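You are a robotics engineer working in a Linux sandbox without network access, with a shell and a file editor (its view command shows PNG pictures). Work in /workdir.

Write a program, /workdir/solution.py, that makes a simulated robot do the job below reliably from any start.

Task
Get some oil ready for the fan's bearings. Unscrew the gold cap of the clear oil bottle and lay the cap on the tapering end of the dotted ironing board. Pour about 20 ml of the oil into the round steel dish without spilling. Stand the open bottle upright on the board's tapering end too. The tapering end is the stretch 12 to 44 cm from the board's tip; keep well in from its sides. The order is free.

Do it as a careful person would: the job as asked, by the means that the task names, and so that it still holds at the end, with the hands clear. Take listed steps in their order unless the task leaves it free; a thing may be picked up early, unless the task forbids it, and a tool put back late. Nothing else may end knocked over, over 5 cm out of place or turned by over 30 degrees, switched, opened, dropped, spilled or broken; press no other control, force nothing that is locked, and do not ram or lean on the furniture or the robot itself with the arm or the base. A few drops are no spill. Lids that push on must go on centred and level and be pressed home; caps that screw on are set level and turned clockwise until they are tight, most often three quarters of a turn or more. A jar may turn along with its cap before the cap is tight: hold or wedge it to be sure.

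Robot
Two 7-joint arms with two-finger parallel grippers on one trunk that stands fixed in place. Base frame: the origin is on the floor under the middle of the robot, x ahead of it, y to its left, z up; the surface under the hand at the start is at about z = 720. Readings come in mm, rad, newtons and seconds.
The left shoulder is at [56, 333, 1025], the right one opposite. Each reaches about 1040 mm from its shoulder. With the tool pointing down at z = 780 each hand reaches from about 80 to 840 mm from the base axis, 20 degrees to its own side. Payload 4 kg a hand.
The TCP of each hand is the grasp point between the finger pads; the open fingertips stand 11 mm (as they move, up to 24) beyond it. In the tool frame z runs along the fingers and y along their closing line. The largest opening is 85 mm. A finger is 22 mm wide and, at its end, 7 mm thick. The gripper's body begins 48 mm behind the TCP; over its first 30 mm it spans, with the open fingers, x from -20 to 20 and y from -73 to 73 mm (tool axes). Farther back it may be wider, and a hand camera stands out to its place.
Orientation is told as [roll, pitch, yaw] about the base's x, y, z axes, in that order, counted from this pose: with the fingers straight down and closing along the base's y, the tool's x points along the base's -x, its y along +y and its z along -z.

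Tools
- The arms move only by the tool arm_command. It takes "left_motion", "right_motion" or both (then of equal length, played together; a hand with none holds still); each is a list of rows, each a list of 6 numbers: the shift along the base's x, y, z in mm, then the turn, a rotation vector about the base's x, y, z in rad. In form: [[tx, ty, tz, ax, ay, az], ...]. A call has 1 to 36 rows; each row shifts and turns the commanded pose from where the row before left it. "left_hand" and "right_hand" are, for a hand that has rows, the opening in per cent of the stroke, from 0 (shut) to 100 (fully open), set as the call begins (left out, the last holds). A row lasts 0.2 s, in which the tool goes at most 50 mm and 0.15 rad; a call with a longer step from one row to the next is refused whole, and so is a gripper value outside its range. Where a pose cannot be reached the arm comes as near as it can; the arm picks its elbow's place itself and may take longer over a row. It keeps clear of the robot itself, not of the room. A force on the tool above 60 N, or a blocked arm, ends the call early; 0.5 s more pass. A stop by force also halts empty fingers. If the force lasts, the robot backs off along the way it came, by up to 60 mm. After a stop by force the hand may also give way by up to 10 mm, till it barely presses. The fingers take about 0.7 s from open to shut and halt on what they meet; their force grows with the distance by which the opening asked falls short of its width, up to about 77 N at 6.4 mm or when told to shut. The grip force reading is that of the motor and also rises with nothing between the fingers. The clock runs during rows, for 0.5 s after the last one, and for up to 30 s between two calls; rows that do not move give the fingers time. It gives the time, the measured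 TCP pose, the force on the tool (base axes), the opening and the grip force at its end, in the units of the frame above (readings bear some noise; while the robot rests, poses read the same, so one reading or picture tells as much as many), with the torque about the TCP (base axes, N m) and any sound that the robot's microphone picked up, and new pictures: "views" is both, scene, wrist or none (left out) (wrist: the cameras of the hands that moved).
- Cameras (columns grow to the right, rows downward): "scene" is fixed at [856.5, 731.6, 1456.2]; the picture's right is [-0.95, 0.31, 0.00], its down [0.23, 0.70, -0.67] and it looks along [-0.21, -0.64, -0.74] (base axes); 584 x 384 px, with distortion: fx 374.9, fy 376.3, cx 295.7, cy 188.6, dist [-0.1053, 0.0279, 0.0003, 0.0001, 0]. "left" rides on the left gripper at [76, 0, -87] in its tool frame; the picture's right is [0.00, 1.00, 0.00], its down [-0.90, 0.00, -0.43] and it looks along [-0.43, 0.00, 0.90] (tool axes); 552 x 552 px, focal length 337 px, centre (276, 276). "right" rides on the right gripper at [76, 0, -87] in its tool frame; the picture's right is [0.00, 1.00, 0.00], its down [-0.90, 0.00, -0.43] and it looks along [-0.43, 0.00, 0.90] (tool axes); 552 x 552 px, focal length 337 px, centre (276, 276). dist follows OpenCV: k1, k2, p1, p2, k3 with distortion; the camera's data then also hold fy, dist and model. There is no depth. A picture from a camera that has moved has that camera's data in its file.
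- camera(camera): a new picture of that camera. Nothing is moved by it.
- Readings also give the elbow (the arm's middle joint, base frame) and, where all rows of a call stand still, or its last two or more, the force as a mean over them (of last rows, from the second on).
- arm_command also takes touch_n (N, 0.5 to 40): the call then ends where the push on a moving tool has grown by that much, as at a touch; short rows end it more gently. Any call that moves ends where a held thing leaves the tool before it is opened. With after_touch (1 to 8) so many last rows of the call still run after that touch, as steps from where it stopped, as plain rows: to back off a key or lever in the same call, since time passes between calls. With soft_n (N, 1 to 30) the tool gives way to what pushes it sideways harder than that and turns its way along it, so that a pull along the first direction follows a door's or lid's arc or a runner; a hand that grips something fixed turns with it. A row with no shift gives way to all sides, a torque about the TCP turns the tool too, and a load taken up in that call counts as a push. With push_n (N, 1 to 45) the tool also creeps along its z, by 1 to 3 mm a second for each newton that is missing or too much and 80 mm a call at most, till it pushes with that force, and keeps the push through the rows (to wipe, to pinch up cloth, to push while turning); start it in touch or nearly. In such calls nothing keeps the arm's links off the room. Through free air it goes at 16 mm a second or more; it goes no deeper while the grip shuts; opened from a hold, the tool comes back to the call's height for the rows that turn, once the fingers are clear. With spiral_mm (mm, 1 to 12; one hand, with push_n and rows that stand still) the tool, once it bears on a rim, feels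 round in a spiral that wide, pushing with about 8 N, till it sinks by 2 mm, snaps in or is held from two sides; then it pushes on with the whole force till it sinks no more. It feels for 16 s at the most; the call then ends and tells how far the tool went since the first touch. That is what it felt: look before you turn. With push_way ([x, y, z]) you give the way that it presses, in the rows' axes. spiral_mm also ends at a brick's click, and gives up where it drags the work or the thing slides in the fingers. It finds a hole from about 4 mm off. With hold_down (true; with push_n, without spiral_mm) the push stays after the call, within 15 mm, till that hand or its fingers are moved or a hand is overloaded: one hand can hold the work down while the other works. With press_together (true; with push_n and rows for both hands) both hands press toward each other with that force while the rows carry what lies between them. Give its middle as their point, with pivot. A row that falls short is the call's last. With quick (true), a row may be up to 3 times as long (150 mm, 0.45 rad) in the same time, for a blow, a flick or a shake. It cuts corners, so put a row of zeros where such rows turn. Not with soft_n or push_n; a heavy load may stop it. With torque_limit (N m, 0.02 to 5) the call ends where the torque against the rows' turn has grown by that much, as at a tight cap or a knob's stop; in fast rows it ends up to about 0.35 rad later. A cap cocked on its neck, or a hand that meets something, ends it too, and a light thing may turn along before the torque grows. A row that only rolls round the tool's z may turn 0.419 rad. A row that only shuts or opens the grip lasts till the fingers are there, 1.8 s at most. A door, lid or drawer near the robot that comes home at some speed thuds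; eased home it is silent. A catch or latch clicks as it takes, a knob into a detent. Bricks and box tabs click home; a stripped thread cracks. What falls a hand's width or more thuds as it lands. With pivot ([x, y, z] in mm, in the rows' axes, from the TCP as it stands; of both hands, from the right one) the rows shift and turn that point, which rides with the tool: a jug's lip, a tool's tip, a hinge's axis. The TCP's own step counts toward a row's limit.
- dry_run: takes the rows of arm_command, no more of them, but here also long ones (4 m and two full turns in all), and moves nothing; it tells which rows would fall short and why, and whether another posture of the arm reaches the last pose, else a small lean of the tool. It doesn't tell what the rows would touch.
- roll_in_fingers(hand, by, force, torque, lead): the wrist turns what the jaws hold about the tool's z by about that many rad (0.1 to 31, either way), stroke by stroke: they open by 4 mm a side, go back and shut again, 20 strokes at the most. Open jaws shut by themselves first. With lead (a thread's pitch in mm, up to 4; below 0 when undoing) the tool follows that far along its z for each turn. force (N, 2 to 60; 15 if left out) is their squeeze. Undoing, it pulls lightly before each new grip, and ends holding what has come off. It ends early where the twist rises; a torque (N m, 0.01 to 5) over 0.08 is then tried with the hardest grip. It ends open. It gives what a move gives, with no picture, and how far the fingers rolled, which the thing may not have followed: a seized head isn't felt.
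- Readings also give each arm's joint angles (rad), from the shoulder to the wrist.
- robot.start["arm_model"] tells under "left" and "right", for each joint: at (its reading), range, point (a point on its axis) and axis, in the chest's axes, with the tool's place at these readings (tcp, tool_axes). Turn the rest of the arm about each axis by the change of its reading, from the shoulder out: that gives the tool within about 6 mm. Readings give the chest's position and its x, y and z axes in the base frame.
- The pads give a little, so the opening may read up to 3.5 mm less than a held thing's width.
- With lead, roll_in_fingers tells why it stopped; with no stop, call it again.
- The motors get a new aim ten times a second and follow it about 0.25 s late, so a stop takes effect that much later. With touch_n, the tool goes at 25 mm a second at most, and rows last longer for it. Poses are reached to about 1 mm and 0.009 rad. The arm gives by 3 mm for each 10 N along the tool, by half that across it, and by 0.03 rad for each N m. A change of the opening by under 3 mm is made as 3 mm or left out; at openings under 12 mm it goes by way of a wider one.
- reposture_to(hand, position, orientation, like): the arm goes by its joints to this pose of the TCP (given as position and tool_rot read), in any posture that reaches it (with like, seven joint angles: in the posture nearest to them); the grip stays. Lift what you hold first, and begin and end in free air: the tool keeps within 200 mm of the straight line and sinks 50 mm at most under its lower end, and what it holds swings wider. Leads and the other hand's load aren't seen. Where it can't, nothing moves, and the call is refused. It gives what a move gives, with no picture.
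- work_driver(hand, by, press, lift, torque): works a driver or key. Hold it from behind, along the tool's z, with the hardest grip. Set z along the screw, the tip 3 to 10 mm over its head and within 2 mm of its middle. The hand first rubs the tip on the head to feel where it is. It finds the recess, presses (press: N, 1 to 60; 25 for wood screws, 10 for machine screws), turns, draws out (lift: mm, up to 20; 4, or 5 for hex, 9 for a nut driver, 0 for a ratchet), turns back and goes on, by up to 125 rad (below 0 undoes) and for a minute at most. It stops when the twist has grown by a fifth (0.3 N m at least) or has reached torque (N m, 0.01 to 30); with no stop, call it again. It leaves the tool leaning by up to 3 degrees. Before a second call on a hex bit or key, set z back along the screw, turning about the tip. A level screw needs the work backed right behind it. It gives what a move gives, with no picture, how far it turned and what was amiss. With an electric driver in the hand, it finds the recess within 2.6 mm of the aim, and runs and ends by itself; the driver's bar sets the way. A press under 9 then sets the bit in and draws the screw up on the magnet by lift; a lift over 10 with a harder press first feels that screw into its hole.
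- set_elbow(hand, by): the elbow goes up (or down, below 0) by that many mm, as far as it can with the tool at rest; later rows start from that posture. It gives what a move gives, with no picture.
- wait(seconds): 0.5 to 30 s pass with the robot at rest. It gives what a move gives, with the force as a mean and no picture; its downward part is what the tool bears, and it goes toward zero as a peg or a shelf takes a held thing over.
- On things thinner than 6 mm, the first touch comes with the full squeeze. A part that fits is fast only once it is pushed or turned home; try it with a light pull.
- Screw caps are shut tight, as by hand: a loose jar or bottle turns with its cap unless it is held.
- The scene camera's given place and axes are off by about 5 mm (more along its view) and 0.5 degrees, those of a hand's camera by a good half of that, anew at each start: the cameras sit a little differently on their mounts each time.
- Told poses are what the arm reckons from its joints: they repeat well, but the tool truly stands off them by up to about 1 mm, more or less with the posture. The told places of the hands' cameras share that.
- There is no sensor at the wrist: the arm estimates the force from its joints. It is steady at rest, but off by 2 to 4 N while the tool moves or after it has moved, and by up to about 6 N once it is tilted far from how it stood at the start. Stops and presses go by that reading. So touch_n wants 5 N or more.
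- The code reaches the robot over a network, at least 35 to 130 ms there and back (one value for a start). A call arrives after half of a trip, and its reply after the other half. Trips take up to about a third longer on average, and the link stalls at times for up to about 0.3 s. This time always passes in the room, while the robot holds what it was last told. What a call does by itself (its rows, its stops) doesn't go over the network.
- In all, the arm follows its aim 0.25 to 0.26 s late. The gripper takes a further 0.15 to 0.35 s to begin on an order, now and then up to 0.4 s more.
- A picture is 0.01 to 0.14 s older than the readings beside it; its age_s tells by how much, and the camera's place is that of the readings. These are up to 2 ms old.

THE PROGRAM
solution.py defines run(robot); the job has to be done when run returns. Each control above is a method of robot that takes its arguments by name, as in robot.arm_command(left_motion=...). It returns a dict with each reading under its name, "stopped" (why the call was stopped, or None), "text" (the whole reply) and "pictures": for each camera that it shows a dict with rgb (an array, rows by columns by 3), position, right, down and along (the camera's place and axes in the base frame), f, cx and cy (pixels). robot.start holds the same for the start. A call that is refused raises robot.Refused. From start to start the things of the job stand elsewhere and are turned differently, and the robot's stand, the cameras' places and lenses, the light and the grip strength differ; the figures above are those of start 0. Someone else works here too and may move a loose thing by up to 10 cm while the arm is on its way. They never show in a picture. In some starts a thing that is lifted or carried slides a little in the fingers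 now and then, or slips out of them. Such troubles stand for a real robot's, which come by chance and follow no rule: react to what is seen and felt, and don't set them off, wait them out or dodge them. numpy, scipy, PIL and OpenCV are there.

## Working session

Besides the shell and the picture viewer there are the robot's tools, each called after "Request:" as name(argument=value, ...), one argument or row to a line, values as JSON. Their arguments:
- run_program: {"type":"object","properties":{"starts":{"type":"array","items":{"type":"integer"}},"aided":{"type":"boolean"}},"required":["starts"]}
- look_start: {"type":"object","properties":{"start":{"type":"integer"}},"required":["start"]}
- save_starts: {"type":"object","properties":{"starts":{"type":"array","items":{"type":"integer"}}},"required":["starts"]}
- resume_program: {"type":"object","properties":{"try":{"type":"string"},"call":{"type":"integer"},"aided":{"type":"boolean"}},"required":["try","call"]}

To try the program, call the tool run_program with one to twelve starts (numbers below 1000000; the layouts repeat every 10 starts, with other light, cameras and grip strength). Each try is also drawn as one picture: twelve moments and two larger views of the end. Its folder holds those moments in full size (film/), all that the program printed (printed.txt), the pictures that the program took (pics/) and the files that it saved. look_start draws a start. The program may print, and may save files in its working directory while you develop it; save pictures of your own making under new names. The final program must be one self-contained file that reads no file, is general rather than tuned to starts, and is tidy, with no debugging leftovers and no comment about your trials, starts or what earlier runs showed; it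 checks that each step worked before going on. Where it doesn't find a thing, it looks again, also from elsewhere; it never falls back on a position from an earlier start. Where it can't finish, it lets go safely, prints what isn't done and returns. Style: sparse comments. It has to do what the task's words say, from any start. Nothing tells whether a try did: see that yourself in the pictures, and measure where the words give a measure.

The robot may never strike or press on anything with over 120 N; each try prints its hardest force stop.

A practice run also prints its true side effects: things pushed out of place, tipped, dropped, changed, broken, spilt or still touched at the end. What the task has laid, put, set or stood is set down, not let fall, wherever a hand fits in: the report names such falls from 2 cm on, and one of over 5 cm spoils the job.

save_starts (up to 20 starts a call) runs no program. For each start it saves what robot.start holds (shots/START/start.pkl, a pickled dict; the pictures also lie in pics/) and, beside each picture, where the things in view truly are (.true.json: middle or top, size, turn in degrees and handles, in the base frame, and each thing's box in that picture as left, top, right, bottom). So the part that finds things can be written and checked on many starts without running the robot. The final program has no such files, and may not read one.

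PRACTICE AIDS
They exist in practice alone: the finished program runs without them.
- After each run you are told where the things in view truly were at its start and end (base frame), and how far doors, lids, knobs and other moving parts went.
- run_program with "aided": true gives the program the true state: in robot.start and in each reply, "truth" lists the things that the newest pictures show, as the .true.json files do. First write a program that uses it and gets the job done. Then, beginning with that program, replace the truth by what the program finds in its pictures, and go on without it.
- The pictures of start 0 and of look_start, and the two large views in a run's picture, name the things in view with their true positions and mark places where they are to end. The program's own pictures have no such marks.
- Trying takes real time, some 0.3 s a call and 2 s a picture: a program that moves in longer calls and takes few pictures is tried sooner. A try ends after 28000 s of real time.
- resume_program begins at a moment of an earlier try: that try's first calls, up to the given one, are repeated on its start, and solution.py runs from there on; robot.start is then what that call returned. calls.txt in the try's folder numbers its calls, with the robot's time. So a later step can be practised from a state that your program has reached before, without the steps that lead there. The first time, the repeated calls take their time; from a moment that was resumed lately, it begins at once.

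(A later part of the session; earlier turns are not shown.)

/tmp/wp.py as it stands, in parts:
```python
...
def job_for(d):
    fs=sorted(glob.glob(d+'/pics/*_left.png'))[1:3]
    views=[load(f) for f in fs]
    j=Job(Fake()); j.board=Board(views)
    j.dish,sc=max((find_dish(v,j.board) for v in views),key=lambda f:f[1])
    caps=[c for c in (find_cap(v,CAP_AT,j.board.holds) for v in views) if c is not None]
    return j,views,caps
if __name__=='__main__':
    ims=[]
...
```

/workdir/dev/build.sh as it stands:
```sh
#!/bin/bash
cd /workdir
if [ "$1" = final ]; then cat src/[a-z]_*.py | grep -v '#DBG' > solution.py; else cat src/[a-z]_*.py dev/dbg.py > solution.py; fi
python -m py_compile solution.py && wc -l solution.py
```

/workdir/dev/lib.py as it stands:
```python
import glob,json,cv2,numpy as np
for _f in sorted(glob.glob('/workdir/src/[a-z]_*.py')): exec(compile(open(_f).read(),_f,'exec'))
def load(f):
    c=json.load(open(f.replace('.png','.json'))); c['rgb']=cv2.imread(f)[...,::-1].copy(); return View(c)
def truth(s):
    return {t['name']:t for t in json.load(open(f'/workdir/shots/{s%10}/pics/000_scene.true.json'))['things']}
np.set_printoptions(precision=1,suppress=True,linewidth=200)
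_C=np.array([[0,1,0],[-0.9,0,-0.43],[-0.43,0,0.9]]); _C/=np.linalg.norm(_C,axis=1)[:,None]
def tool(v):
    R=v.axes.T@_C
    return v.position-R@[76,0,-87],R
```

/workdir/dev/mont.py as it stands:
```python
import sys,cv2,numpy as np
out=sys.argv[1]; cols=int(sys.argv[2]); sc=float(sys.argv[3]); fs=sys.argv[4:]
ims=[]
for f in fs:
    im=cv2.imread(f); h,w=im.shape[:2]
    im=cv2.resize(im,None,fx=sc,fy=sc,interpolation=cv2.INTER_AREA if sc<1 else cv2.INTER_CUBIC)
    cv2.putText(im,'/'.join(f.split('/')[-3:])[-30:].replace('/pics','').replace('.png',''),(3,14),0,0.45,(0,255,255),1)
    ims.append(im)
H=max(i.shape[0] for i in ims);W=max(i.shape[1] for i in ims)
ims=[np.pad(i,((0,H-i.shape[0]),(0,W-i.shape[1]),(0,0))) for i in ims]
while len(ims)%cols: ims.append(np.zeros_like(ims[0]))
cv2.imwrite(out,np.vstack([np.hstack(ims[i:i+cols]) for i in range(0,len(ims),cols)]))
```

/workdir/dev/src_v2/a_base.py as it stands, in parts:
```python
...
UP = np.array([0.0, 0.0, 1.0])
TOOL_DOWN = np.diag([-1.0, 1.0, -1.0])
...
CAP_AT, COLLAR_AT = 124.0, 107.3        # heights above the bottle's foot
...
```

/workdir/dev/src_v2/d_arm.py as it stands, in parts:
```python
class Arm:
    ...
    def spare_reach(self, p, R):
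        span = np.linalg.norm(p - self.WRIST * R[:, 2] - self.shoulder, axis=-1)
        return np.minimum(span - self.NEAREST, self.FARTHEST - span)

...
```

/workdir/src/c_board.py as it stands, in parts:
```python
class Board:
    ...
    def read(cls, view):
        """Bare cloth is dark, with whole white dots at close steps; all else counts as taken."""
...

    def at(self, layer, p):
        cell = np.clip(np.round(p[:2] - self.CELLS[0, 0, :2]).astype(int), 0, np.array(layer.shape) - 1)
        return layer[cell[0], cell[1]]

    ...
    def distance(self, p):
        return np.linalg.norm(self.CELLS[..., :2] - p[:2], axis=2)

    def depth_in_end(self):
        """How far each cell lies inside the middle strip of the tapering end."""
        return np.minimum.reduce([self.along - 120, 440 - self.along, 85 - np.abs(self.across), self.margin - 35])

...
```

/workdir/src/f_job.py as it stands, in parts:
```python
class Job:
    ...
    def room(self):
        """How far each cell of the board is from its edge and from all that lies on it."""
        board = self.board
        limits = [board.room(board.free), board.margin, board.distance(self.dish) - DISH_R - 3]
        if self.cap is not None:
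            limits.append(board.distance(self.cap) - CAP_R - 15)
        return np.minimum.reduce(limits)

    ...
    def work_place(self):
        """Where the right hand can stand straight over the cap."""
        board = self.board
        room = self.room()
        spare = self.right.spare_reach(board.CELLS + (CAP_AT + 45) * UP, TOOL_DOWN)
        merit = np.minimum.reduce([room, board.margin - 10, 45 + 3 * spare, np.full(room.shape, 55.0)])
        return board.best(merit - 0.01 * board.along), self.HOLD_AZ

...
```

View /tmp/m.png

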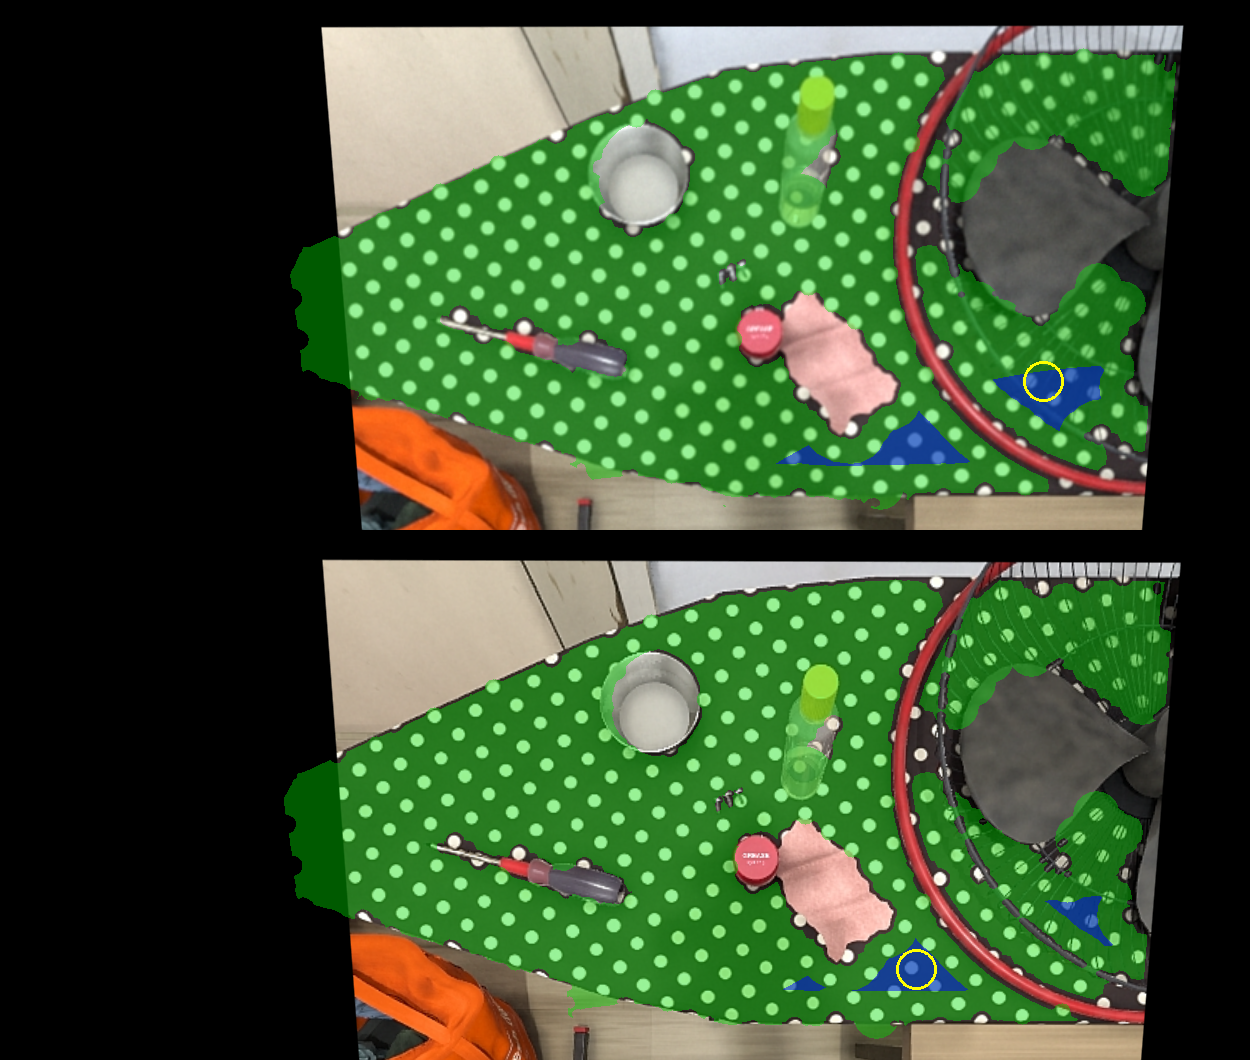

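```bash
cd /workdir
python - <<'EOF'
def sub(path, old, new, n=1):
    s = open(path).read()
    assert s.count(old) == n, (path, old, s.count(old))
    open(path, "w").write(s.replace(old, new))
J = "src/f_job.py"
sub(J, "limits = [board.room(board.free), board.margin,", "limits = [board.open_room(), board.margin,")
sub("src/c_board.py", """    def at(self, layer, p):
""", """    def open_room(self):
        \"\"\"Room on the bare cloth; what is fenced off from the tapering end may lie under a wire guard.\"\"\"
        room = self.room(self.free)
        patches, _ = ndimage.label(room > 12)
        return room * np.isin(patches, patches[self.depth_in_end() > 0])

    def at(self, layer, p):
""")
EOF
cat > /tmp/wp2.py <<'EOF'
import sys
exec(open('/tmp/wp.py').read().split("if __name__")[0])
from multiprocessing import Pool
def one(d):
    try:
        j,views,caps=job_for(d)
    except Exception as e:
        return d+' '+repr(e)
    b=j.board
    if caps: b.free|=b.distance(caps[-1])<35
    room=j.room(); spare=j.right.spare_reach(b.CELLS+(CAP_AT+45)*UP,TOOL_DOWN)
    merit=np.minimum.reduce([room,b.margin-10,45+3*spare,np.full(room.shape,55.)])
    p,_=j.work_place()
    c={8:190,0:290,4:290}.get(int(d[-1]),240)
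    ring=b.distance(np.array([885,c-580.]))<235
    raw=b.room(b.free)
    # widest passage into the ring
    wide=0
    for t in (0.5,2,4,6,8,10,12):
        pa,_=ndimage.label(raw>t); ids=set(np.unique(pa[b.depth_in_end()>0]))-{0}
        if ids & set(np.unique(pa[b.distance(np.array([885,c-580.]))<215])): wide=t
    return "%s %s merit %.0f inring %.0f raw %.0f passage %s tip %s"%(d[5:],p[:2]-[0,c-240],b.at(merit,p),room[ring].max(),raw[ring].max(),wide,b.tip[:2]-[0,c-240])
ds=[d for d in sorted(glob.glob('runs/0*')) if d[5:8]>='012' and len(glob.glob(d+'/pics/*_left.png'))>5]
with Pool(8) as P:
    for l in P.map(one,ds): print(l)
EOF
nproc; time python /tmp/wp2.py
```

```text
2
012_start21 [ 684. -115.] merit 47 inring 12 raw 53 passage 0 tip [810.9 511.8]
012_start23 [ 685. -118.] merit 48 inring 12 raw 52 passage 0 tip [814.7 508.9]
013_start20 [ 688. -115.] merit 47 inring 12 raw 47 passage 0 tip [817.5 512.8]
013_start22 [ 682. -111.] merit 47 inring 12 raw 52 passage 0 tip [807.6 507.4]
013_start23 [ 685. -118.] merit 47 inring 12 raw 52 passage 0 tip [814.6 509. ]
013_start24 [ 686. -113.] merit 47 inring 12 raw 52 passage 0 tip [814.2 510. ]
013_start25 [ 684. -120.] merit 47 inring 12 raw 44 passage 0 tip [812.6 505.6]
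013_start26 [ 689. -113.] merit 46 inring 12 raw 44 passage 0 tip [812.8 507.2]
013_start27 [ 686. -117.] merit 47 inring 12 raw 52 passage 0 tip [814.5 507.1]
013_start28 [ 684. -114.] merit 47 inring 12 raw 51 passage 0 tip [811.4 508.9]
014_start30 [ 691. -111.] merit 46 inring 12 raw 49 passage 0 tip [816.2 508.4]
014_start31 [ 687. -113.] merit 46 inring 12 raw 43 passage 0 tip [810.5 504.8]
015_start41 [ 686. -116.] merit 47 inring 12 raw 48 passage 0 tip [813.6 511.1]
016_start44 [ 688. -117.] merit 47 inring 12 raw 53 passage 0 tip [815.5 507.1]
016_start47 [ 686. -113.] merit 46 inring 12 raw 48 passage 0 tip [813.1 511.1]
017_start50 [ 684. -115.] merit 47 inring 12 raw 53 passage 0 tip [811.4 507.4]
017_start51 [ 684. -114.] merit 46 inring 12 raw 44 passage 0 tip [810.8 514.1]
017_start53 [ 690. -115.] merit 47 inring 12 raw 45 passage 0 tip [817.4 513.1]
018_start32 [ 685. -118.] merit 46 inring 12 raw 52 passage 0 tip [809.9 506.3]
018_start33 [ 684. -114.] merit 47 inring 12 raw 48 passage 0 tip [813.3 506.4]
018_start34 [ 683. -118.] merit 48 inring 12 raw 51 passage 0 tip [812.  506.6]
018_start35 [ 691. -116.] merit 46 inring 12 raw 53 passage 0 tip [815.4 504.8]
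018_start36 [ 687. -116.] merit 47 inring 12 raw 44 passage 0 tip [813.8 509.2]
018_start37 [ 686. -114.] merit 46 inring 12 raw 43 passage 0 tip [811.9 504.7]
018_start39 [ 683. -112.] merit 47 inring 12 raw 48 passage 0 tip [805.2 508.1]
019_start40 [ 688. -114.] merit 47 inring 12 raw 55 passage 0 tip [812.1 510.8]
019_start42 [ 688. -110.] merit 47 inring 12 raw 44 passage 0 tip [817.8 511. ]
019_start43 [ 684. -113.] merit 47 inring 12 raw 53 passage 0 tip [811.3 511.7]
019_start45 [ 679. -110.] merit 46 inring 12 raw 51 passage 0 tip [805.4 507.2]
019_start46 [ 685. -117.] merit 46 inring 12 raw 46 passage 0 tip [809.1 504.6]
019_start48 [684.  23.] merit 46 inring 12 raw 39 passage 0 tip [816.  509.2]
019_start49 [ 686. -113.] merit 47 inring 12 raw 53 passage 0 tip [814.3 512.2]
019_start52 [ 682. -111.] merit 47 inring 12 raw 47 passage 0 tip [809.3 507.2]
020_start60 [ 686. -111.] merit 46 inring 12 raw 52 passage 0 tip [808.1 510.6]
020_start61 [ 687. -114.] merit 46 inring 12 raw 44 passage 0 tip [810.1 506. ]
020_start62 [ 681. -112.] merit 47 inring 12 raw 52 passage 0 tip [809.8 509.9]
020_start63 [ 685. -116.] merit 46 inring 12 raw 52 passage 0 tip [812.8 506.1]
020_start64 [ 686. -110.] merit 46 inring 12 raw 45 passage 0 tip [811.  511.2]
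020_start65 [ 685. -118.] merit 48 inring 12 raw 44 passage 0 tip [816.2 506.8]
020_start66 [ 690. -117.] merit 47 inring 12 raw 51 passage 0 tip [817.3 508.4]
020_start67 [ 686. -113.] merit 46 inring 12 raw 47 passage 0 tip [812.5 508.9]
020_start69 [ 687. -120.] merit 47 inring 12 raw 59 passage 0 tip [813.  503.3]
real	1m11.434s
user	1m58.066s
sys	0m21.067s
```

```bash
cd /workdir; cat > dev/poses.py <<'EOF'
import sys
exec(open('/workdir/dev/lib.py').read())
for f in sorted(glob.glob(sys.argv[1]+'/pics/*.json')):
    if 'scene' in f or 'true' in f: continue
    v=load(f.replace('.json','.png')); p,R=tool(v)
    print(f.split('/')[-1][:-5],p.round().astype(int).tolist(),end='; ')
EOF
python dev/poses.py runs/020_start65; cat runs/020_start65/pics/008_left.json | head -c 600
```

```text
000_left [471, 269, 1035]; 000_right [439, -136, 1072]; 008_left [601, 289, 1087]; 011_left [601, 49, 1088]; 014_left [790, 119, 981]; 017_left [919, 66, 931]; 019_left [917, 67, 871]; 022_left [921, 66, 805]; 024_left [945, 57, 800]; 026_left [967, 50, 795]; 028_left [994, 42, 789]; 031_left [994, 41, 790]; 033_left [994, 41, 834]; 036_left [889, -10, 834]; 038_left [785, -62, 834]; 040_left [680, -114, 835]; 045_left [681, -114, 789]; 048_right [686, -119, 890]; 051_right [686, -118, 891]; 053_right [686, -118, 889]; 055_right [686, -118, 890]; 065_left [680, -114, 789]; 074_left [680, -114, 789]; 076_left [681, -114, 835]; 078_left [713, 27, 834]; 081_left [747, 168, 835]; 083_left [781, 307, 836]; 085_left [819, 450, 839]; 089_left [824, 451, 797]; 092_left [824, 451, 797]; 095_left [814, 449, 789]; 097_left [814, 449, 833]; 100_right [673, 109, 936]; 108_right [672, 110, 935]; 113_left [837, 313, 834]; 115_left [860, 180, 834]; 119_left [860, 179, 789]; 122_left [860, 179, 789];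 123_left [860, 179, 789]; 126_left [861, 179, 788]; 128_left [860, 178, 834]; 130_left [904, 279, 833]; 134_left [915, 219, 808]; 144_left [909, 275, 837]; 146_left [919, 275, 832]; 148_left [943, 211, 831]; 151_left [943, 211, 794]; 155_left [943, 212, 794]; 158_left [931, 213, 789]; 160_left [930, 212, 834]; 164_left [944, 211, 800]; 167_left [944, 211, 800]; 170_left [938, 212, 789]; 172_left [938, 212, 834]; 174_left [860, 177, 834]; 178_left [859, 178, 789]; 181_left [859, 178, 788]; 182_left [859, 178, 788]; 185_left [802, 188, 802]; {"position": [621.0, 289.6, 1200.8], "right": [-0.0031, -1.0, 0.003], "down": [-0.9955, 0.0029, -0.0951], "along": [0.0951, -0.0033, -0.9955], "f": 336.8, "cx": 276.0, "cy": 276.0, "age_s": 0.021}
```

```bash
cd /workdir; python dev/mont.py /tmp/m.png 4 0.58 runs/020_start65/pics/{085,089,134,144,148,155,160,167}_left.png
```

```text
(no output)
```

View /tmp/m.png

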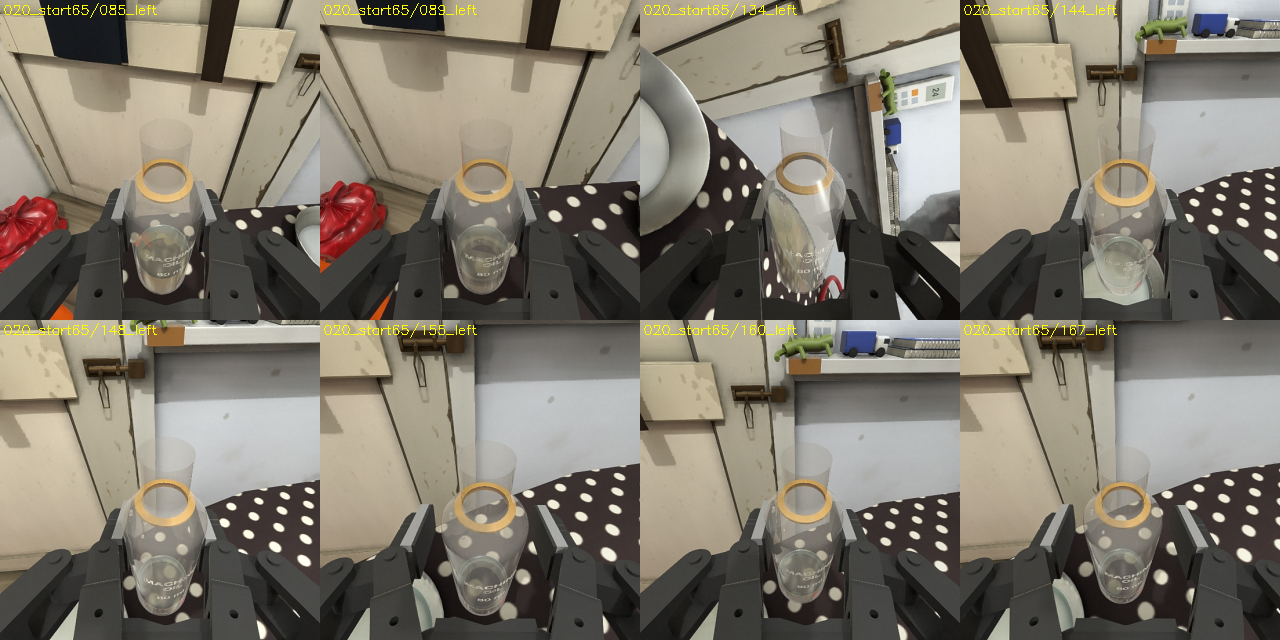

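```bash
cd /workdir; dev/build.sh final; cp solution.py dev/final_v2.py
```

```text
1100 solution.py
```

Request:
run_program(
  starts=[70,71,72,73,74,75,76,77,78,79],
)

```text
start 70: the program ran to its end; ended at 223 s after 120 calls; force stops 0; side effects: none; picture: runs/021_start70/film.png
truly, at the start (base frame, mm): oil bottle middle [932.0, 9.0, 786.0], turned 148.0 degrees; ironing board nose top [845.0, 290.0, 720.0], turned -90.0 degrees; steel parts dish middle [908.0, 239.0, 733.0], turned -128.0 degrees; motor shaft middle [225.0, 482.0, 1119.0], turned to -0.0 degrees (shut 0.0, open 360.0); fan motor middle [303.0, 541.0, 1073.0], turned to -0.0 degrees (shut -42.0, open 42.0); tilt neck middle [271.0, 517.0, 996.0], turned to 25.0 degrees (shut 0.0, open 25.0); speed dial middle [313.0, 486.0, 861.0], turned to 0.0 degrees (shut 0.0, open 135.0); swing knob middle [353.0, 578.0, 1118.0], slid to 0.0 (shut 0.0, open 9.0)
truly, at the end (base frame, mm): oil bottle middle [858.0, 353.0, 786.0], turned 169.0 degrees; ironing board nose top [845.0, 290.0, 720.0], turned -90.0 degrees; steel parts dish middle [908.0, 239.0, 733.0], turned -128.0 degrees; cross-head screwdriver middle [782.0, 321.0, 733.0], turned 76.0 degrees; oil bottle cap middle [806.0, 170.0, 732.0], turned 36.0 degrees; cover screw middle [847.0, 133.0, 723.0], turned -80.0 degrees; cover screw middle [853.0, 122.0, 723.0], turned -73.0 degrees; grease tin lid middle [790.0, 95.0, 737.0], turned -90.0 degrees; grease tin middle [790.0, 95.0, 730.0], turned -90.0 degrees; cover screw middle [856.0, 111.0, 723.0], turned -65.0 degrees; fan propeller middle [889.0, -311.0, 756.0], turned -40.0 degrees; front guard middle [888.0, -295.0, 756.0], turned -90.0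 degrees; rim ring middle [885.0, -290.0, 727.0], turned -90.0 degrees; pink rag middle [769.0, 26.0, 722.0], its own corners [[694.0, 15.0, 720.0], [745.0, -42.0, 721.0], [835.0, 40.0, 720.0], [801.0, 91.0, 720.0]], 100% lying open
truly, parts that move: motor shaft turns from 0 (shut) to 360 (open) degrees: -0 at the start, -0 to -0 on the way, -0 at the end; fan motor turns from -42 (shut) to 42 (open) degrees: -0 at the start, -0 to -0 on the way, -0 at the end; tilt neck turns from 0 (shut) to 25 (open) degrees: 25 at the start, 25 to 25 on the way, 25 at the end; speed dial turns from 0 (shut) to 135 (open) degrees: 0 at the start, 0 to 0 on the way, 0 at the end; swing knob slides from 0 (shut) to 9 (open) mm: 0 at the start, 0 to 0 on the way, 0 at the end; rim ring clip turns from 0 (shut) to 80 (open) degrees: 80 at the start, 80 to 80 on the way, 80 at the end; door bolt slides from 0 (shut) to 34 (open) mm: 0 at the start, 0 to 0 on the way, 0 at the end
Poured 20.3 ml

start 71: the program ran to its end; ended at 225 s after 122 calls; force stops 0; side effects: none; picture: runs/021_start71/film.png
truly, at the start (base frame, mm): oil bottle middle [1001.0, 38.0, 786.0], turned 32.0 degrees; ironing board nose top [845.0, 240.0, 720.0], turned -90.0 degrees; steel parts dish middle [918.0, 313.0, 733.0], turned -96.0 degrees; fan motor middle [303.0, 491.0, 1073.0], turned to -0.0 degrees (shut -42.0, open 42.0); speed dial middle [313.0, 436.0, 861.0], turned to 0.0 degrees (shut 0.0, open 135.0); motor cover middle [247.0, 449.0, 1106.0], turned -53.0 degrees; swing knob middle [353.0, 528.0, 1118.0], slid to 0.0 (shut 0.0, open 9.0); motor shaft middle [225.0, 432.0, 1119.0], turned to -0.0 degrees (shut 0.0, open 360.0); fan cord middle [357.0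, 492.0, 749.0]; fan column middle [283.0, 475.0, 772.0], slid to -0.0 (shut -100.0, open 150.0); small oil cup middle [520.0, -500.0, 734.0], turned -90.0 degrees; rim ring clip middle [644.0, -466.0, 727.0], turned to 80.0 degrees (shut 0.0, open 80.0); pink rag middle [769.0, -24.0, 722.0], its own corners [[694.0, -35.0, 720.0], [745.0, -92.0, 721.0], [835.0, -10.0, 720.0], [801.0, 41.0, 720.0]], 100% lying open; fan plug middle [308.0, 563.0, 761.0], turned -160.0 degrees; cross-head screwdriver middle [782.0, 271.0, 733.0], turned 76.0 degrees
truly, at the end (base frame, mm): oil bottle middle [855.0, 193.0, 786.0], turned 35.0 degrees; ironing board nose top [845.0, 240.0, 720.0], turned -90.0 degrees; steel parts dish middle [918.0, 313.0, 733.0], turned -96.0 degrees; cross-head screwdriver middle [782.0, 271.0, 733.0], turned 76.0 degrees; oil bottle cap middle [807.0, 122.0, 732.0], turned -85.0 degrees; grease tin lid middle [790.0, 45.0, 737.0], turned -90.0 degrees; cover screw middle [847.0, 83.0, 723.0], turned -80.0 degrees; grease tin middle [790.0, 45.0, 730.0], turned -90.0 degrees; cover screw middle [853.0, 72.0, 723.0], turned -73.0 degrees; cover screw middle [856.0, 61.0, 723.0], turned -65.0 degrees; pink rag middle [769.0, -24.0, 722.0], its own corners [[694.0, -35.0, 720.0], [745.0, -92.0, 721.0], [835.0, -10.0, 720.0], [801.0, 41.0, 720.0]], 100% lying open; small oil cup middle [520.0, -500.0, 734.0], turned -90.0 degrees; fan propeller middle [889.0, -361.0, 756.0], turned -40.0 degrees; front guard middle [888.0, -345.0, 756.0], turned -90.0 degrees; rim ring middle [885.0, -340.0, 727.0], turned -90.0 degrees
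truly, parts that move: fan motor turns from -42 (shut) to 42 (open) degrees: -0 at the start, -0 to -0 on the way, -0 at the end; speed dial turns from 0 (shut) to 135 (open) degrees: 0 at the start, 0 to 0 on the way, 0 at the end; swing knob slides from 0 (shut) to 9 (open) mm: 0 at the start, 0 to 0 on the way, 0 at the end; motor shaft turns from 0 (shut) to 360 (open) degrees: -0 at the start, -0 to -0 on the way, -0 at the end; fan column slides from -100 (shut) to 150 (open) mm: -0 at the start, -0 to -0 on the way, -0 at the end; rim ring clip turns from 0 (shut) to 80 (open) degrees: 80 at the start, 80 to 80 on the way, 80 at the end; door bolt slides from 0 (shut) to 34 (open) mm: 0 at the start, 0 to 0 on the way, 0 at the end
Poured 18.2 ml

start 72: the program ran to its end; ended at 92 s after 66 calls; force stops 0; side effects: none; picture: runs/021_start72/film.png
truly, at the start (base frame, mm): oil bottle middle [1003.0, 49.0, 786.0], turned 160.0 degrees; ironing board nose top [845.0, 240.0, 720.0], turned -90.0 degrees; steel parts dish middle [919.0, 191.0, 733.0], turned -22.0 degrees; speed dial middle [313.0, 436.0, 861.0], turned to 0.0 degrees (shut 0.0, open 135.0); fan motor middle [303.0, 491.0, 1073.0], turned to -0.0 degrees (shut -42.0, open 42.0); tilt neck middle [271.0, 467.0, 996.0], turned to 25.0 degrees (shut 0.0, open 25.0); fan cord middle [357.0, 492.0, 749.0]; cross-head screwdriver middle [782.0, 271.0, 733.0], turned 76.0 degrees; fan column middle [284.0, 475.0, 772.0], slid to -0.0 (shut -100.0, open 150.0); fan plug middle [308.0, 563.0, 761.0], turned -160.0 degrees
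truly, at the end (base frame, mm): oil bottle middle [1003.0, 49.0, 786.0], turned 160.0 degrees; ironing board nose top [845.0, 240.0, 720.0], turned -90.0 degrees; steel parts dish middle [919.0, 191.0, 733.0], turned -22.0 degrees; oil bottle cap middle [1003.0, 49.0, 844.0], turned 160.0 degrees; grease tin lid middle [790.0, 45.0, 737.0], turned -90.0 degrees; grease tin middle [790.0, 45.0, 730.0], turned -90.0 degrees; pink rag middle [769.0, -24.0, 722.0], its own corners [[694.0, -35.0, 720.0], [745.0, -92.0, 721.0], [835.0, -10.0, 720.0], [801.0, 41.0, 720.0]], 100% lying open; cross-head screwdriver middle [782.0, 271.0, 733.0], turned 76.0 degrees; small oil cup middle [520.0, -500.0, 734.0], turned -90.0 degrees; rim ring clip middle [644.0, -466.0, 727.0], turned to 80.0 degrees (shut 0.0, open 80.0); toy truck middle [1235.0, 84.0, 905.0], turned -86.0 degrees; toy lizard middle [1228.0, 176.0, 902.0], turned -76.0 degrees; spiral notebook middle [1246.0, -60.0, 894.0], turned -90.0 degrees; spiral notebook middle [1246.0, -63.0, 906.0], turned -90.0 degrees; air conditioner remote middle [1278.0, 148.0, 955.0], turned -90.0 degrees; grease brush middle [484.0, -600.0, 724.0], turned -90.0 degrees
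truly, parts that move: speed dial turns from 0 (shut) to 135 (open) degrees: 0 at the start, 0 to 0 on the way, 0 at the end; fan motor turns from -42 (shut) to 42 (open) degrees: -0 at the start, -0 to -0 on the way, -0 at the end; tilt neck turns from 0 (shut) to 25 (open) degrees: 25 at the start, 25 to 25 on the way, 25 at the end; fan column slides from -100 (shut) to 150 (open) mm: -0 at the start, -0 to -0 on the way, -0 at the end; rim ring clip turns from 0 (shut) to 80 (open) degrees: 80 at the start, 80 to 80 on the way, 80 at the end; door bolt slides from 0 (shut) to 34 (open) mm: 0 at the start, 0 to 0 on the way, 0 at the end
Trouble: the bottle could not be taken
Not done: cap unscrewed, cap laid, oil poured, bottle stood

start 73: the program ran to its end; ended at 227 s after 118 calls; force stops 0; side effects: none; picture: runs/021_start73/film.png
truly, at the start (base frame, mm): oil bottle middle [682.0, 112.0, 786.0], turned 139.0 degrees; ironing board nose top [845.0, 240.0, 720.0], turned -90.0 degrees; steel parts dish middle [932.0, 220.0, 733.0], turned 115.0 degrees; swing knob middle [353.0, 528.0, 1118.0], slid to 0.0 (shut 0.0, open 9.0); fan motor middle [303.0, 491.0, 1073.0], turned to -0.0 degrees (shut -42.0, open 42.0); tilt neck middle [271.0, 467.0, 996.0], turned to 25.0 degrees (shut 0.0, open 25.0); speed dial middle [313.0, 436.0, 861.0], turned to 0.0 degrees (shut 0.0, open 135.0); motor cover middle [247.0, 449.0, 1106.0], turned -53.0 degrees; motor shaft middle [225.0, 432.0, 1119.0], turned to -0.0 degrees (shut 0.0, open 360.0); oil bottle cap middle [682.0, 112.0, 844.0], turned 139.0 degrees; fan cord middle [357.0, 492.0, 749.0]; fan column middle [284.0, 475.0, 772.0], slid to -0.0 (shut -100.0, open 150.0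); cross-head screwdriver middle [782.0, 271.0, 733.0], turned 76.0 degrees; fan plug middle [308.0, 563.0, 761.0], turned -160.0 degrees
truly, at the end (base frame, mm): oil bottle middle [858.0, 308.0, 786.0], turned 132.0 degrees; ironing board nose top [845.0, 240.0, 720.0], turned -90.0 degrees; steel parts dish middle [932.0, 220.0, 733.0], turned 115.0 degrees; cross-head screwdriver middle [782.0, 271.0, 733.0], turned 76.0 degrees; oil bottle cap middle [814.0, 128.0, 732.0], turned 2.0 degrees; cover screw middle [847.0, 83.0, 723.0], turned -80.0 degrees; cover screw middle [853.0, 72.0, 723.0], turned -73.0 degrees; grease tin lid middle [790.0, 45.0, 737.0], turned -90.0 degrees; cover screw middle [856.0, 61.0, 723.0], turned -65.0 degrees; grease tin middle [790.0, 45.0, 730.0], turned -90.0 degrees; fan propeller middle [889.0, -361.0, 756.0], turned -40.0 degrees; pink rag middle [769.0, -24.0, 722.0], its own corners [[694.0, -35.0, 720.0], [745.0, -92.0, 721.0], [835.0, -10.0, 720.0], [801.0, 41.0, 720.0]], 100% lying open; front guard middle [888.0, -345.0, 756.0], turned -90.0 degrees; rim ring middle [885.0, -340.0, 727.0], turned -90.0 degrees
truly, parts that move: swing knob slides from 0 (shut) to 9 (open) mm: 0 at the start, 0 to 0 on the way, 0 at the end; fan motor turns from -42 (shut) to 42 (open) degrees: -0 at the start, -0 to -0 on the way, -0 at the end; tilt neck turns from 0 (shut) to 25 (open) degrees: 25 at the start, 25 to 25 on the way, 25 at the end; speed dial turns from 0 (shut) to 135 (open) degrees: 0 at the start, 0 to 0 on the way, 0 at the end; motor shaft turns from 0 (shut) to 360 (open) degrees: -0 at the start, -0 to -0 on the way, -0 at the end; fan column slides from -100 (shut) to 150 (open) mm: -0 at the start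, -0 to -0 on the way, -0 at the end; rim ring clip turns from 0 (shut) to 80 (open) degrees: 80 at the start, 80 to 80 on the way, 80 at the end; door bolt slides from 0 (shut) to 34 (open) mm: 0 at the start, 0 to 0 on the way, 0 at the end
Poured 21.2 ml

start 74: the program ran to its end; ended at 227 s after 120 calls; force stops 0; side effects: none; picture: runs/021_start74/film.png
truly, at the start (base frame, mm): oil bottle middle [777.0, 168.0, 786.0], turned -129.0 degrees; ironing board nose top [845.0, 290.0, 720.0], turned -90.0 degrees; steel parts dish middle [900.0, 355.0, 733.0], turned 76.0 degrees; speed dial middle [313.0, 486.0, 861.0], turned to 0.0 degrees (shut 0.0, open 135.0); fan motor middle [303.0, 541.0, 1073.0], turned to -0.0 degrees (shut -42.0, open 42.0); tilt neck middle [271.0, 517.0, 996.0], turned to 25.0 degrees (shut 0.0, open 25.0); motor cover middle [247.0, 499.0, 1106.0], turned -53.0 degrees; motor shaft middle [225.0, 482.0, 1119.0], turned to -0.0 degrees (shut 0.0, open 360.0); fan cord middle [357.0, 542.0, 749.0]; fan column middle [283.0, 525.0, 772.0], slid to -0.0 (shut -100.0, open 150.0); oil bottle cap middle [777.0, 168.0, 844.0], turned -129.0 degrees; cross-head screwdriver middle [782.0, 321.0, 733.0], turned 76.0 degrees; fan plug middle [308.0, 613.0, 761.0], turned -160.0 degrees
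truly, at the end (base frame, mm): oil bottle middle [863.0, 241.0, 786.0], turned -111.0 degrees; ironing board nose top [845.0, 290.0, 720.0], turned -90.0 degrees; steel parts dish middle [900.0, 355.0, 733.0], turned 76.0 degrees; cross-head screwdriver middle [782.0, 321.0, 733.0], turned 76.0 degrees; oil bottle cap middle [814.0, 177.0, 732.0], turned 111.0 degrees; grease tin lid middle [790.0, 95.0, 737.0], turned -90.0 degrees; cover screw middle [847.0, 133.0, 723.0], turned -80.0 degrees; grease tin middle [790.0, 95.0, 730.0], turned -90.0 degrees; cover screw middle [853.0, 122.0, 723.0], turned -73.0 degrees; cover screw middle [856.0, 111.0, 723.0], turned -65.0 degrees; rim ring clip middle [644.0, -416.0, 727.0], turned to 80.0 degrees (shut 0.0, open 80.0); pink rag middle [769.0, 26.0, 722.0], its own corners [[694.0, 15.0, 720.0], [745.0, -42.0, 721.0], [835.0, 40.0, 720.0], [801.0, 91.0, 720.0]], 100% lying open; small oil cup middle [520.0, -450.0, 734.0], turned -90.0 degrees; fan propeller middle [889.0, -311.0, 756.0], turned -40.0 degrees; front guard middle [888.0, -295.0, 756.0], turned -90.0 degrees; rim ring middle [885.0, -290.0, 727.0], turned -90.0 degrees
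truly, parts that move: speed dial turns from 0 (shut) to 135 (open) degrees: 0 at the start, 0 to 0 on the way, 0 at the end; fan motor turns from -42 (shut) to 42 (open) degrees: -0 at the start, -0 to -0 on the way, -0 at the end; tilt neck turns from 0 (shut) to 25 (open) degrees: 25 at the start, 25 to 25 on the way, 25 at the end; motor shaft turns from 0 (shut) to 360 (open) degrees: -0 at the start, -0 to -0 on the way, -0 at the end; fan column slides from -100 (shut) to 150 (open) mm: -0 at the start, -0 to -0 on the way, -0 at the end; rim ring clip turns from 0 (shut) to 80 (open) degrees: 80 at the start, 80 to 80 on the way, 80 at the end; door bolt slides from 0 (shut) to 34 (open) mm: 0 at the start, 0 to 0 on the way, 0 at the end
Poured 21.3 ml

start 75: the program ran to its end; ended at 232 s after 122 calls; force stops 0; side effects: none; picture: runs/021_start75/film.png
truly, at the start (base frame, mm): oil bottle middle [1001.0, 44.0, 786.0], turned -96.0 degrees; ironing board nose top [845.0, 240.0, 720.0], turned -90.0 degrees; steel parts dish middle [909.0, 286.0, 733.0], turned -18.0 degrees; fan motor middle [303.0, 491.0, 1073.0], turned to -0.0 degrees (shut -42.0, open 42.0); speed dial middle [313.0, 436.0, 861.0], turned to 0.0 degrees (shut 0.0, open 135.0); motor cover middle [247.0, 449.0, 1106.0], turned -53.0 degrees; fan cord middle [357.0, 492.0, 749.0]; fan column middle [284.0, 475.0, 772.0], slid to -0.0 (shut -100.0, open 150.0); fan plug middle [308.0, 563.0, 761.0], turned -160.0 degrees; cross-head screwdriver middle [782.0, 271.0, 733.0], turned 76.0 degrees
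truly, at the end (base frame, mm): oil bottle middle [864.0, 179.0, 786.0], turned -88.0 degrees; ironing board nose top [845.0, 240.0, 720.0], turned -90.0 degrees; steel parts dish middle [909.0, 286.0, 733.0], turned -18.0 degrees; cross-head screwdriver middle [782.0, 271.0, 733.0], turned 76.0 degrees; oil bottle cap middle [802.0, 121.0, 732.0], turned 148.0 degrees; grease tin lid middle [790.0, 45.0, 737.0], turned -90.0 degrees; cover screw middle [847.0, 83.0, 723.0], turned -80.0 degrees; grease tin middle [790.0, 45.0, 730.0], turned -90.0 degrees; cover screw middle [853.0, 72.0, 723.0], turned -73.0 degrees; cover screw middle [856.0, 61.0, 723.0], turned -65.0 degrees; pink rag middle [769.0, -24.0, 722.0], its own corners [[694.0, -35.0, 720.0], [745.0, -92.0, 721.0], [835.0, -10.0, 720.0], [801.0, 41.0, 720.0]], 100% lying open; small oil cup middle [520.0, -500.0, 734.0], turned -90.0 degrees; fan propeller middle [889.0, -361.0, 756.0], turned -40.0 degrees; front guard middle [888.0, -345.0, 756.0], turned -90.0 degrees; rim ring middle [885.0, -340.0, 727.0], turned -90.0 degrees
truly, parts that move: fan motor turns from -42 (shut) to 42 (open) degrees: -0 at the start, -0 to -0 on the way, -0 at the end; speed dial turns from 0 (shut) to 135 (open) degrees: 0 at the start, 0 to 0 on the way, 0 at the end; fan column slides from -100 (shut) to 150 (open) mm: -0 at the start, -0 to -0 on the way, -0 at the end; rim ring clip turns from 0 (shut) to 80 (open) degrees: 80 at the start, 80 to 80 on the way, 80 at the end; door bolt slides from 0 (shut) to 34 (open) mm: 0 at the start, 0 to 0 on the way, 0 at the end
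Poured 21.0 ml

start 76: the program ran to its end; ended at 221 s after 120 calls; force stops 0; side effects: none; picture: runs/021_start76/film.png
truly, at the start (base frame, mm): oil bottle middle [873.0, 1.0, 786.0], turned -17.0 degrees; ironing board nose top [845.0, 240.0, 720.0], turned -90.0 degrees; steel parts dish middle [935.0, 146.0, 733.0], turned 113.0 degrees; speed dial middle [313.0, 436.0, 861.0], turned to 0.0 degrees (shut 0.0, open 135.0); fan motor middle [303.0, 491.0, 1073.0], turned to -0.0 degrees (shut -42.0, open 42.0); motor cover middle [247.0, 449.0, 1106.0], turned -53.0 degrees; swing knob middle [353.0, 528.0, 1118.0], slid to 0.0 (shut 0.0, open 9.0); cross-head screwdriver middle [782.0, 271.0, 733.0], turned 76.0 degrees; fan cord middle [357.0, 492.0, 749.0]; fan column middle [284.0, 475.0, 772.0], slid to -0.0 (shut -100.0, open 150.0); grease tin lid middle [790.0, 45.0, 737.0], turned -90.0 degrees
truly, at the end (base frame, mm): oil bottle middle [855.0, 242.0, 786.0], turned 8.0 degrees; ironing board nose top [845.0, 240.0, 720.0], turned -90.0 degrees; steel parts dish middle [935.0, 146.0, 733.0], turned 113.0 degrees; cross-head screwdriver middle [782.0, 271.0, 733.0], turned 76.0 degrees; oil bottle cap middle [813.0, 126.0, 732.0], turned -122.0 degrees; cover screw middle [847.0, 83.0, 723.0], turned -80.0 degrees; grease tin lid middle [790.0, 45.0, 737.0], turned -90.0 degrees; cover screw middle [853.0, 72.0, 723.0], turned -73.0 degrees; grease tin middle [790.0, 45.0, 730.0], turned -90.0 degrees; cover screw middle [856.0, 61.0, 723.0], turned -65.0 degrees; rim ring clip middle [644.0, -466.0, 727.0], turned to 80.0 degrees (shut 0.0, open 80.0); pink rag middle [769.0, -24.0, 722.0], its own corners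 [[694.0, -35.0, 720.0], [745.0, -92.0, 721.0], [835.0, -10.0, 720.0], [801.0, 41.0, 720.0]], 100% lying open; small oil cup middle [520.0, -500.0, 734.0], turned -90.0 degrees; fan propeller middle [889.0, -361.0, 756.0], turned -40.0 degrees; front guard middle [888.0, -345.0, 756.0], turned -90.0 degrees; rim ring middle [885.0, -340.0, 727.0], turned -90.0 degrees
truly, parts that move: speed dial turns from 0 (shut) to 135 (open) degrees: 0 at the start, 0 to 0 on the way, 0 at the end; fan motor turns from -42 (shut) to 42 (open) degrees: -0 at the start, -0 to -0 on the way, -0 at the end; swing knob slides from 0 (shut) to 9 (open) mm: 0 at the start, 0 to 0 on the way, 0 at the end; fan column slides from -100 (shut) to 150 (open) mm: -0 at the start, -0 to -0 on the way, -0 at the end; rim ring clip turns from 0 (shut) to 80 (open) degrees: 80 at the start, 80 to 80 on the way, 80 at the end; door bolt slides from 0 (shut) to 34 (open) mm: 0 at the start, 0 to 0 on the way, 0 at the end
Poured 20.0 ml

start 77: the program ran to its end; ended at 253 s after 142 calls; force stops 0; side effects: none; picture: runs/021_start77/film.png
truly, at the start (base frame, mm): oil bottle middle [723.0, 127.0, 786.0], turned 50.0 degrees; ironing board nose top [845.0, 240.0, 720.0], turned -90.0 degrees; steel parts dish middle [914.0, 293.0, 733.0], turned 122.0 degrees; fan motor middle [303.0, 491.0, 1073.0], turned to -0.0 degrees (shut -42.0, open 42.0); swing knob middle [353.0, 528.0, 1118.0], slid to 0.0 (shut 0.0, open 9.0); motor cover middle [247.0, 449.0, 1106.0], turned -53.0 degrees; tilt neck middle [271.0, 467.0, 996.0], turned to 25.0 degrees (shut 0.0, open 25.0); motor shaft middle [225.0, 432.0, 1119.0], turned to -0.0 degrees (shut 0.0, open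 360.0); speed dial middle [313.0, 436.0, 861.0], turned to 0.0 degrees (shut 0.0, open 135.0); fan column middle [284.0, 475.0, 772.0], slid to -0.0 (shut -100.0, open 150.0); fan cord middle [357.0, 492.0, 749.0]; oil bottle cap middle [723.0, 127.0, 844.0], turned 50.0 degrees; fan plug middle [308.0, 563.0, 761.0], turned -160.0 degrees
truly, at the end (base frame, mm): oil bottle middle [859.0, 186.0, 786.0], turned 34.0 degrees; ironing board nose top [845.0, 240.0, 720.0], turned -90.0 degrees; steel parts dish middle [914.0, 293.0, 733.0], turned 122.0 degrees; cross-head screwdriver middle [782.0, 271.0, 733.0], turned 76.0 degrees; oil bottle cap middle [808.0, 119.0, 732.0], turned -94.0 degrees; grease tin lid middle [790.0, 45.0, 737.0], turned -90.0 degrees; cover screw middle [847.0, 83.0, 723.0], turned -80.0 degrees; grease tin middle [790.0, 45.0, 730.0], turned -90.0 degrees; cover screw middle [853.0, 72.0, 723.0], turned -73.0 degrees; cover screw middle [856.0, 61.0, 723.0], turned -65.0 degrees; pink rag middle [769.0, -24.0, 722.0], its own corners [[694.0, -35.0, 720.0], [745.0, -92.0, 721.0], [835.0, -10.0, 720.0], [801.0, 41.0, 720.0]], 100% lying open; small oil cup middle [520.0, -500.0, 734.0], turned -90.0 degrees; fan propeller middle [889.0, -361.0, 756.0], turned -40.0 degrees; front guard middle [888.0, -345.0, 756.0], turned -90.0 degrees; rim ring middle [885.0, -340.0, 727.0], turned -90.0 degrees
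truly, parts that move: fan motor turns from -42 (shut) to 42 (open) degrees: -0 at the start, -0 to -0 on the way, -0 at the end; swing knob slides from 0 (shut) to 9 (open) mm: 0 at the start, 0 to 0 on the way, 0 at the end; tilt neck turns from 0 (shut) to 25 (open) degrees: 25 at the start, 25 to 25 on the way, 25 at the end; motor shaft turns from 0 (shut) to 360 (open) degrees: -0 at the start, -0 to -0 on the way, -0 at the end; speed dial turns from 0 (shut) to 135 (open) degrees: 0 at the start, 0 to 0 on the way, 0 at the end; fan column slides from -100 (shut) to 150 (open) mm: -0 at the start, -0 to -0 on the way, -0 at the end; rim ring clip turns from 0 (shut) to 80 (open) degrees: 80 at the start, 80 to 80 on the way, 80 at the end; door bolt slides from 0 (shut) to 34 (open) mm: 0 at the start, 0 to 0 on the way, 0 at the end
Poured 20.3 ml

start 78: the program ran to its end; ended at 217 s after 120 calls; force stops 0; side effects: none; picture: runs/021_start78/film.png
truly, at the start (base frame, mm): oil bottle middle [699.0, 40.0, 786.0], turned 131.0 degrees; ironing board nose top [845.0, 190.0, 720.0], turned -90.0 degrees; steel parts dish middle [951.0, 87.0, 733.0], turned 28.0 degrees; swing knob middle [352.0, 480.0, 1118.0], slid to 0.0 (shut 0.0, open 9.0); fan motor middle [302.0, 441.0, 1073.0], turned to 1.9 degrees (shut -42.0, open 42.0); speed dial middle [313.0, 386.0, 861.0], turned to 0.0 degrees (shut 0.0, open 135.0); tilt neck middle [271.0, 417.0, 995.0], turned to 25.0 degrees (shut 0.0, open 25.0); motor cover middle [248.0, 398.0, 1106.0], turned -51.0 degrees; fan cord middle [356.0, 444.0, 748.0]; motor shaft middle [226.0, 380.0, 1119.0], turned to -8.5 degrees (shut 0.0, open 360.0); small oil cup middle [520.0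, -550.0, 734.0], turned -90.0 degrees; fan column middle [283.0, 425.0, 772.0], slid to -0.6 (shut -100.0, open 150.0); rim ring clip middle [644.0, -516.0, 727.0], turned to 80.0 degrees (shut 0.0, open 80.0); oil bottle cap middle [699.0, 40.0, 844.0], turned 131.0 degrees; fan plug middle [307.0, 516.0, 761.0], turned -159.0 degrees; cross-head screwdriver middle [782.0, 221.0, 733.0], turned 76.0 degrees
truly, at the end (base frame, mm): oil bottle middle [852.0, 187.0, 786.0], turned 126.0 degrees; ironing board nose top [845.0, 190.0, 720.0], turned -90.0 degrees; steel parts dish middle [951.0, 87.0, 733.0], turned 28.0 degrees; cross-head screwdriver middle [782.0, 221.0, 733.0], turned 76.0 degrees; oil bottle cap middle [805.0, 70.0, 732.0], turned 3.0 degrees; cover screw middle [847.0, 33.0, 723.0], turned -80.0 degrees; grease tin lid middle [790.0, -5.0, 737.0], turned -90.0 degrees; cover screw middle [853.0, 22.0, 723.0], turned -73.0 degrees; grease tin middle [790.0, -5.0, 730.0], turned -90.0 degrees; cover screw middle [856.0, 11.0, 723.0], turned -65.0 degrees; pink rag middle [769.0, -74.0, 722.0], its own corners [[694.0, -85.0, 720.0], [745.0, -142.0, 721.0], [835.0, -60.0, 720.0], [801.0, -9.0, 720.0]], 100% lying open; fan propeller middle [889.0, -411.0, 756.0], turned -40.0 degrees; front guard middle [888.0, -395.0, 756.0], turned -90.0 degrees; rim ring middle [885.0, -390.0, 727.0], turned -90.0 degrees
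truly, parts that move: swing knob slides from 0 (shut) to 9 (open) mm: 0 at the start, 0 to 0 on the way, 0 at the end; fan motor turns from -42 (shut) to 42 (open) degrees: 1.9 at the start, 1.9 to 1.9 on the way, 1.9 at the end; speed dial turns from 0 (shut) to 135 (open) degrees: 0 at the start, 0 to 0 on the way, 0 at the end; tilt neck turns from 0 (shut) to 25 (open) degrees: 25 at the start, 25 to 25 on the way, 25 at the end; motor shaft turns from 0 (shut) to 360 (open) degrees: -8.5 at the start, -8.5 to -8.5 on the way, -8.5 at the end; fan column slides from -100 (shut) to 150 (open) mm: -0.6 at the start, -0.6 to -0.6 on the way, -0.6 at the end; rim ring clip turns from 0 (shut) to 80 (open) degrees: 80 at the start, 80 to 80 on the way, 80 at the end; door bolt slides from 0 (shut) to 34 (open) mm: 0 at the start, 0 to 0 on the way, 0 at the end
Poured 19.2 ml

start 79: the program ran to its end; ended at 273 s after 162 calls; force stops 0; side effects: none; picture: runs/021_start79/film.png
truly, at the start (base frame, mm): oil bottle middle [919.0, 6.0, 786.0], turned -13.0 degrees; ironing board nose top [845.0, 240.0, 720.0], turned -90.0 degrees; steel parts dish middle [938.0, 161.0, 733.0], turned -138.0 degrees; speed dial middle [313.0, 436.0, 861.0], turned to 0.0 degrees (shut 0.0, open 135.0); fan motor middle [303.0, 491.0, 1073.0], turned to -0.0 degrees (shut -42.0, open 42.0); cross-head screwdriver middle [782.0, 271.0, 733.0], turned 76.0 degrees; fan cord middle [357.0, 492.0, 749.0]; fan column middle [283.0, 475.0, 772.0], slid to -0.0 (shut -100.0, open 150.0); pink rag middle [769.0, -24.0, 722.0], its own corners [[694.0, -35.0, 720.0], [745.0, -92.0, 721.0], [835.0, -10.0, 720.0], [801.0, 41.0, 720.0]], 100% lying open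; rim ring clip middle [644.0, -466.0, 727.0], turned to 80.0 degrees (shut 0.0, open 80.0); small oil cup middle [520.0, -500.0, 734.0], turned -90.0 degrees; grease tin lid middle [790.0, 45.0, 737.0], turned -90.0 degrees; grease tin middle [790.0, 45.0, 730.0], turned -90.0 degrees
truly, at the end (base frame, mm): oil bottle middle [858.0, 251.0, 786.0], turned 9.0 degrees; ironing board nose top [845.0, 240.0, 720.0], turned -90.0 degrees; steel parts dish middle [938.0, 161.0, 733.0], turned -138.0 degrees; cross-head screwdriver middle [782.0, 271.0, 733.0], turned 76.0 degrees; oil bottle cap middle [805.0, 120.0, 732.0], turned -98.0 degrees; cover screw middle [847.0, 83.0, 723.0], turned -80.0 degrees; grease tin lid middle [790.0, 45.0, 737.0], turned -90.0 degrees; cover screw middle [853.0, 72.0, 723.0], turned -73.0 degrees; grease tin middle [790.0, 45.0, 730.0], turned -90.0 degrees; cover screw middle [856.0, 61.0, 723.0], turned -65.0 degrees; pink rag middle [769.0, -24.0, 722.0], its own corners [[694.0, -35.0, 720.0], [745.0, -92.0, 721.0], [835.0, -10.0, 720.0], [801.0, 41.0, 720.0]], 100% lying open; small oil cup middle [520.0, -500.0, 734.0], turned -90.0 degrees; fan propeller middle [889.0, -361.0, 756.0], turned -40.0 degrees; front guard middle [888.0, -345.0, 756.0], turned -90.0 degrees; rim ring middle [885.0, -340.0, 727.0], turned -90.0 degrees
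truly, parts that move: speed dial turns from 0 (shut) to 135 (open) degrees: 0 at the start, 0 to 0 on the way, 0 at the end; fan motor turns from -42 (shut) to 42 (open) degrees: -0 at the start, -0 to -0 on the way, -0 at the end; fan column slides from -100 (shut) to 150 (open) mm: -0 at the start, -0 to -0 on the way, -0 at the end; rim ring clip turns from 0 (shut) to 80 (open) degrees: 80 at the start, 80 to 80 on the way, 80 at the end; door bolt slides from 0 (shut) to 34 (open) mm: 0 at the start, 0 to 0 on the way, 0 at the end
Poured 21.3 ml
```

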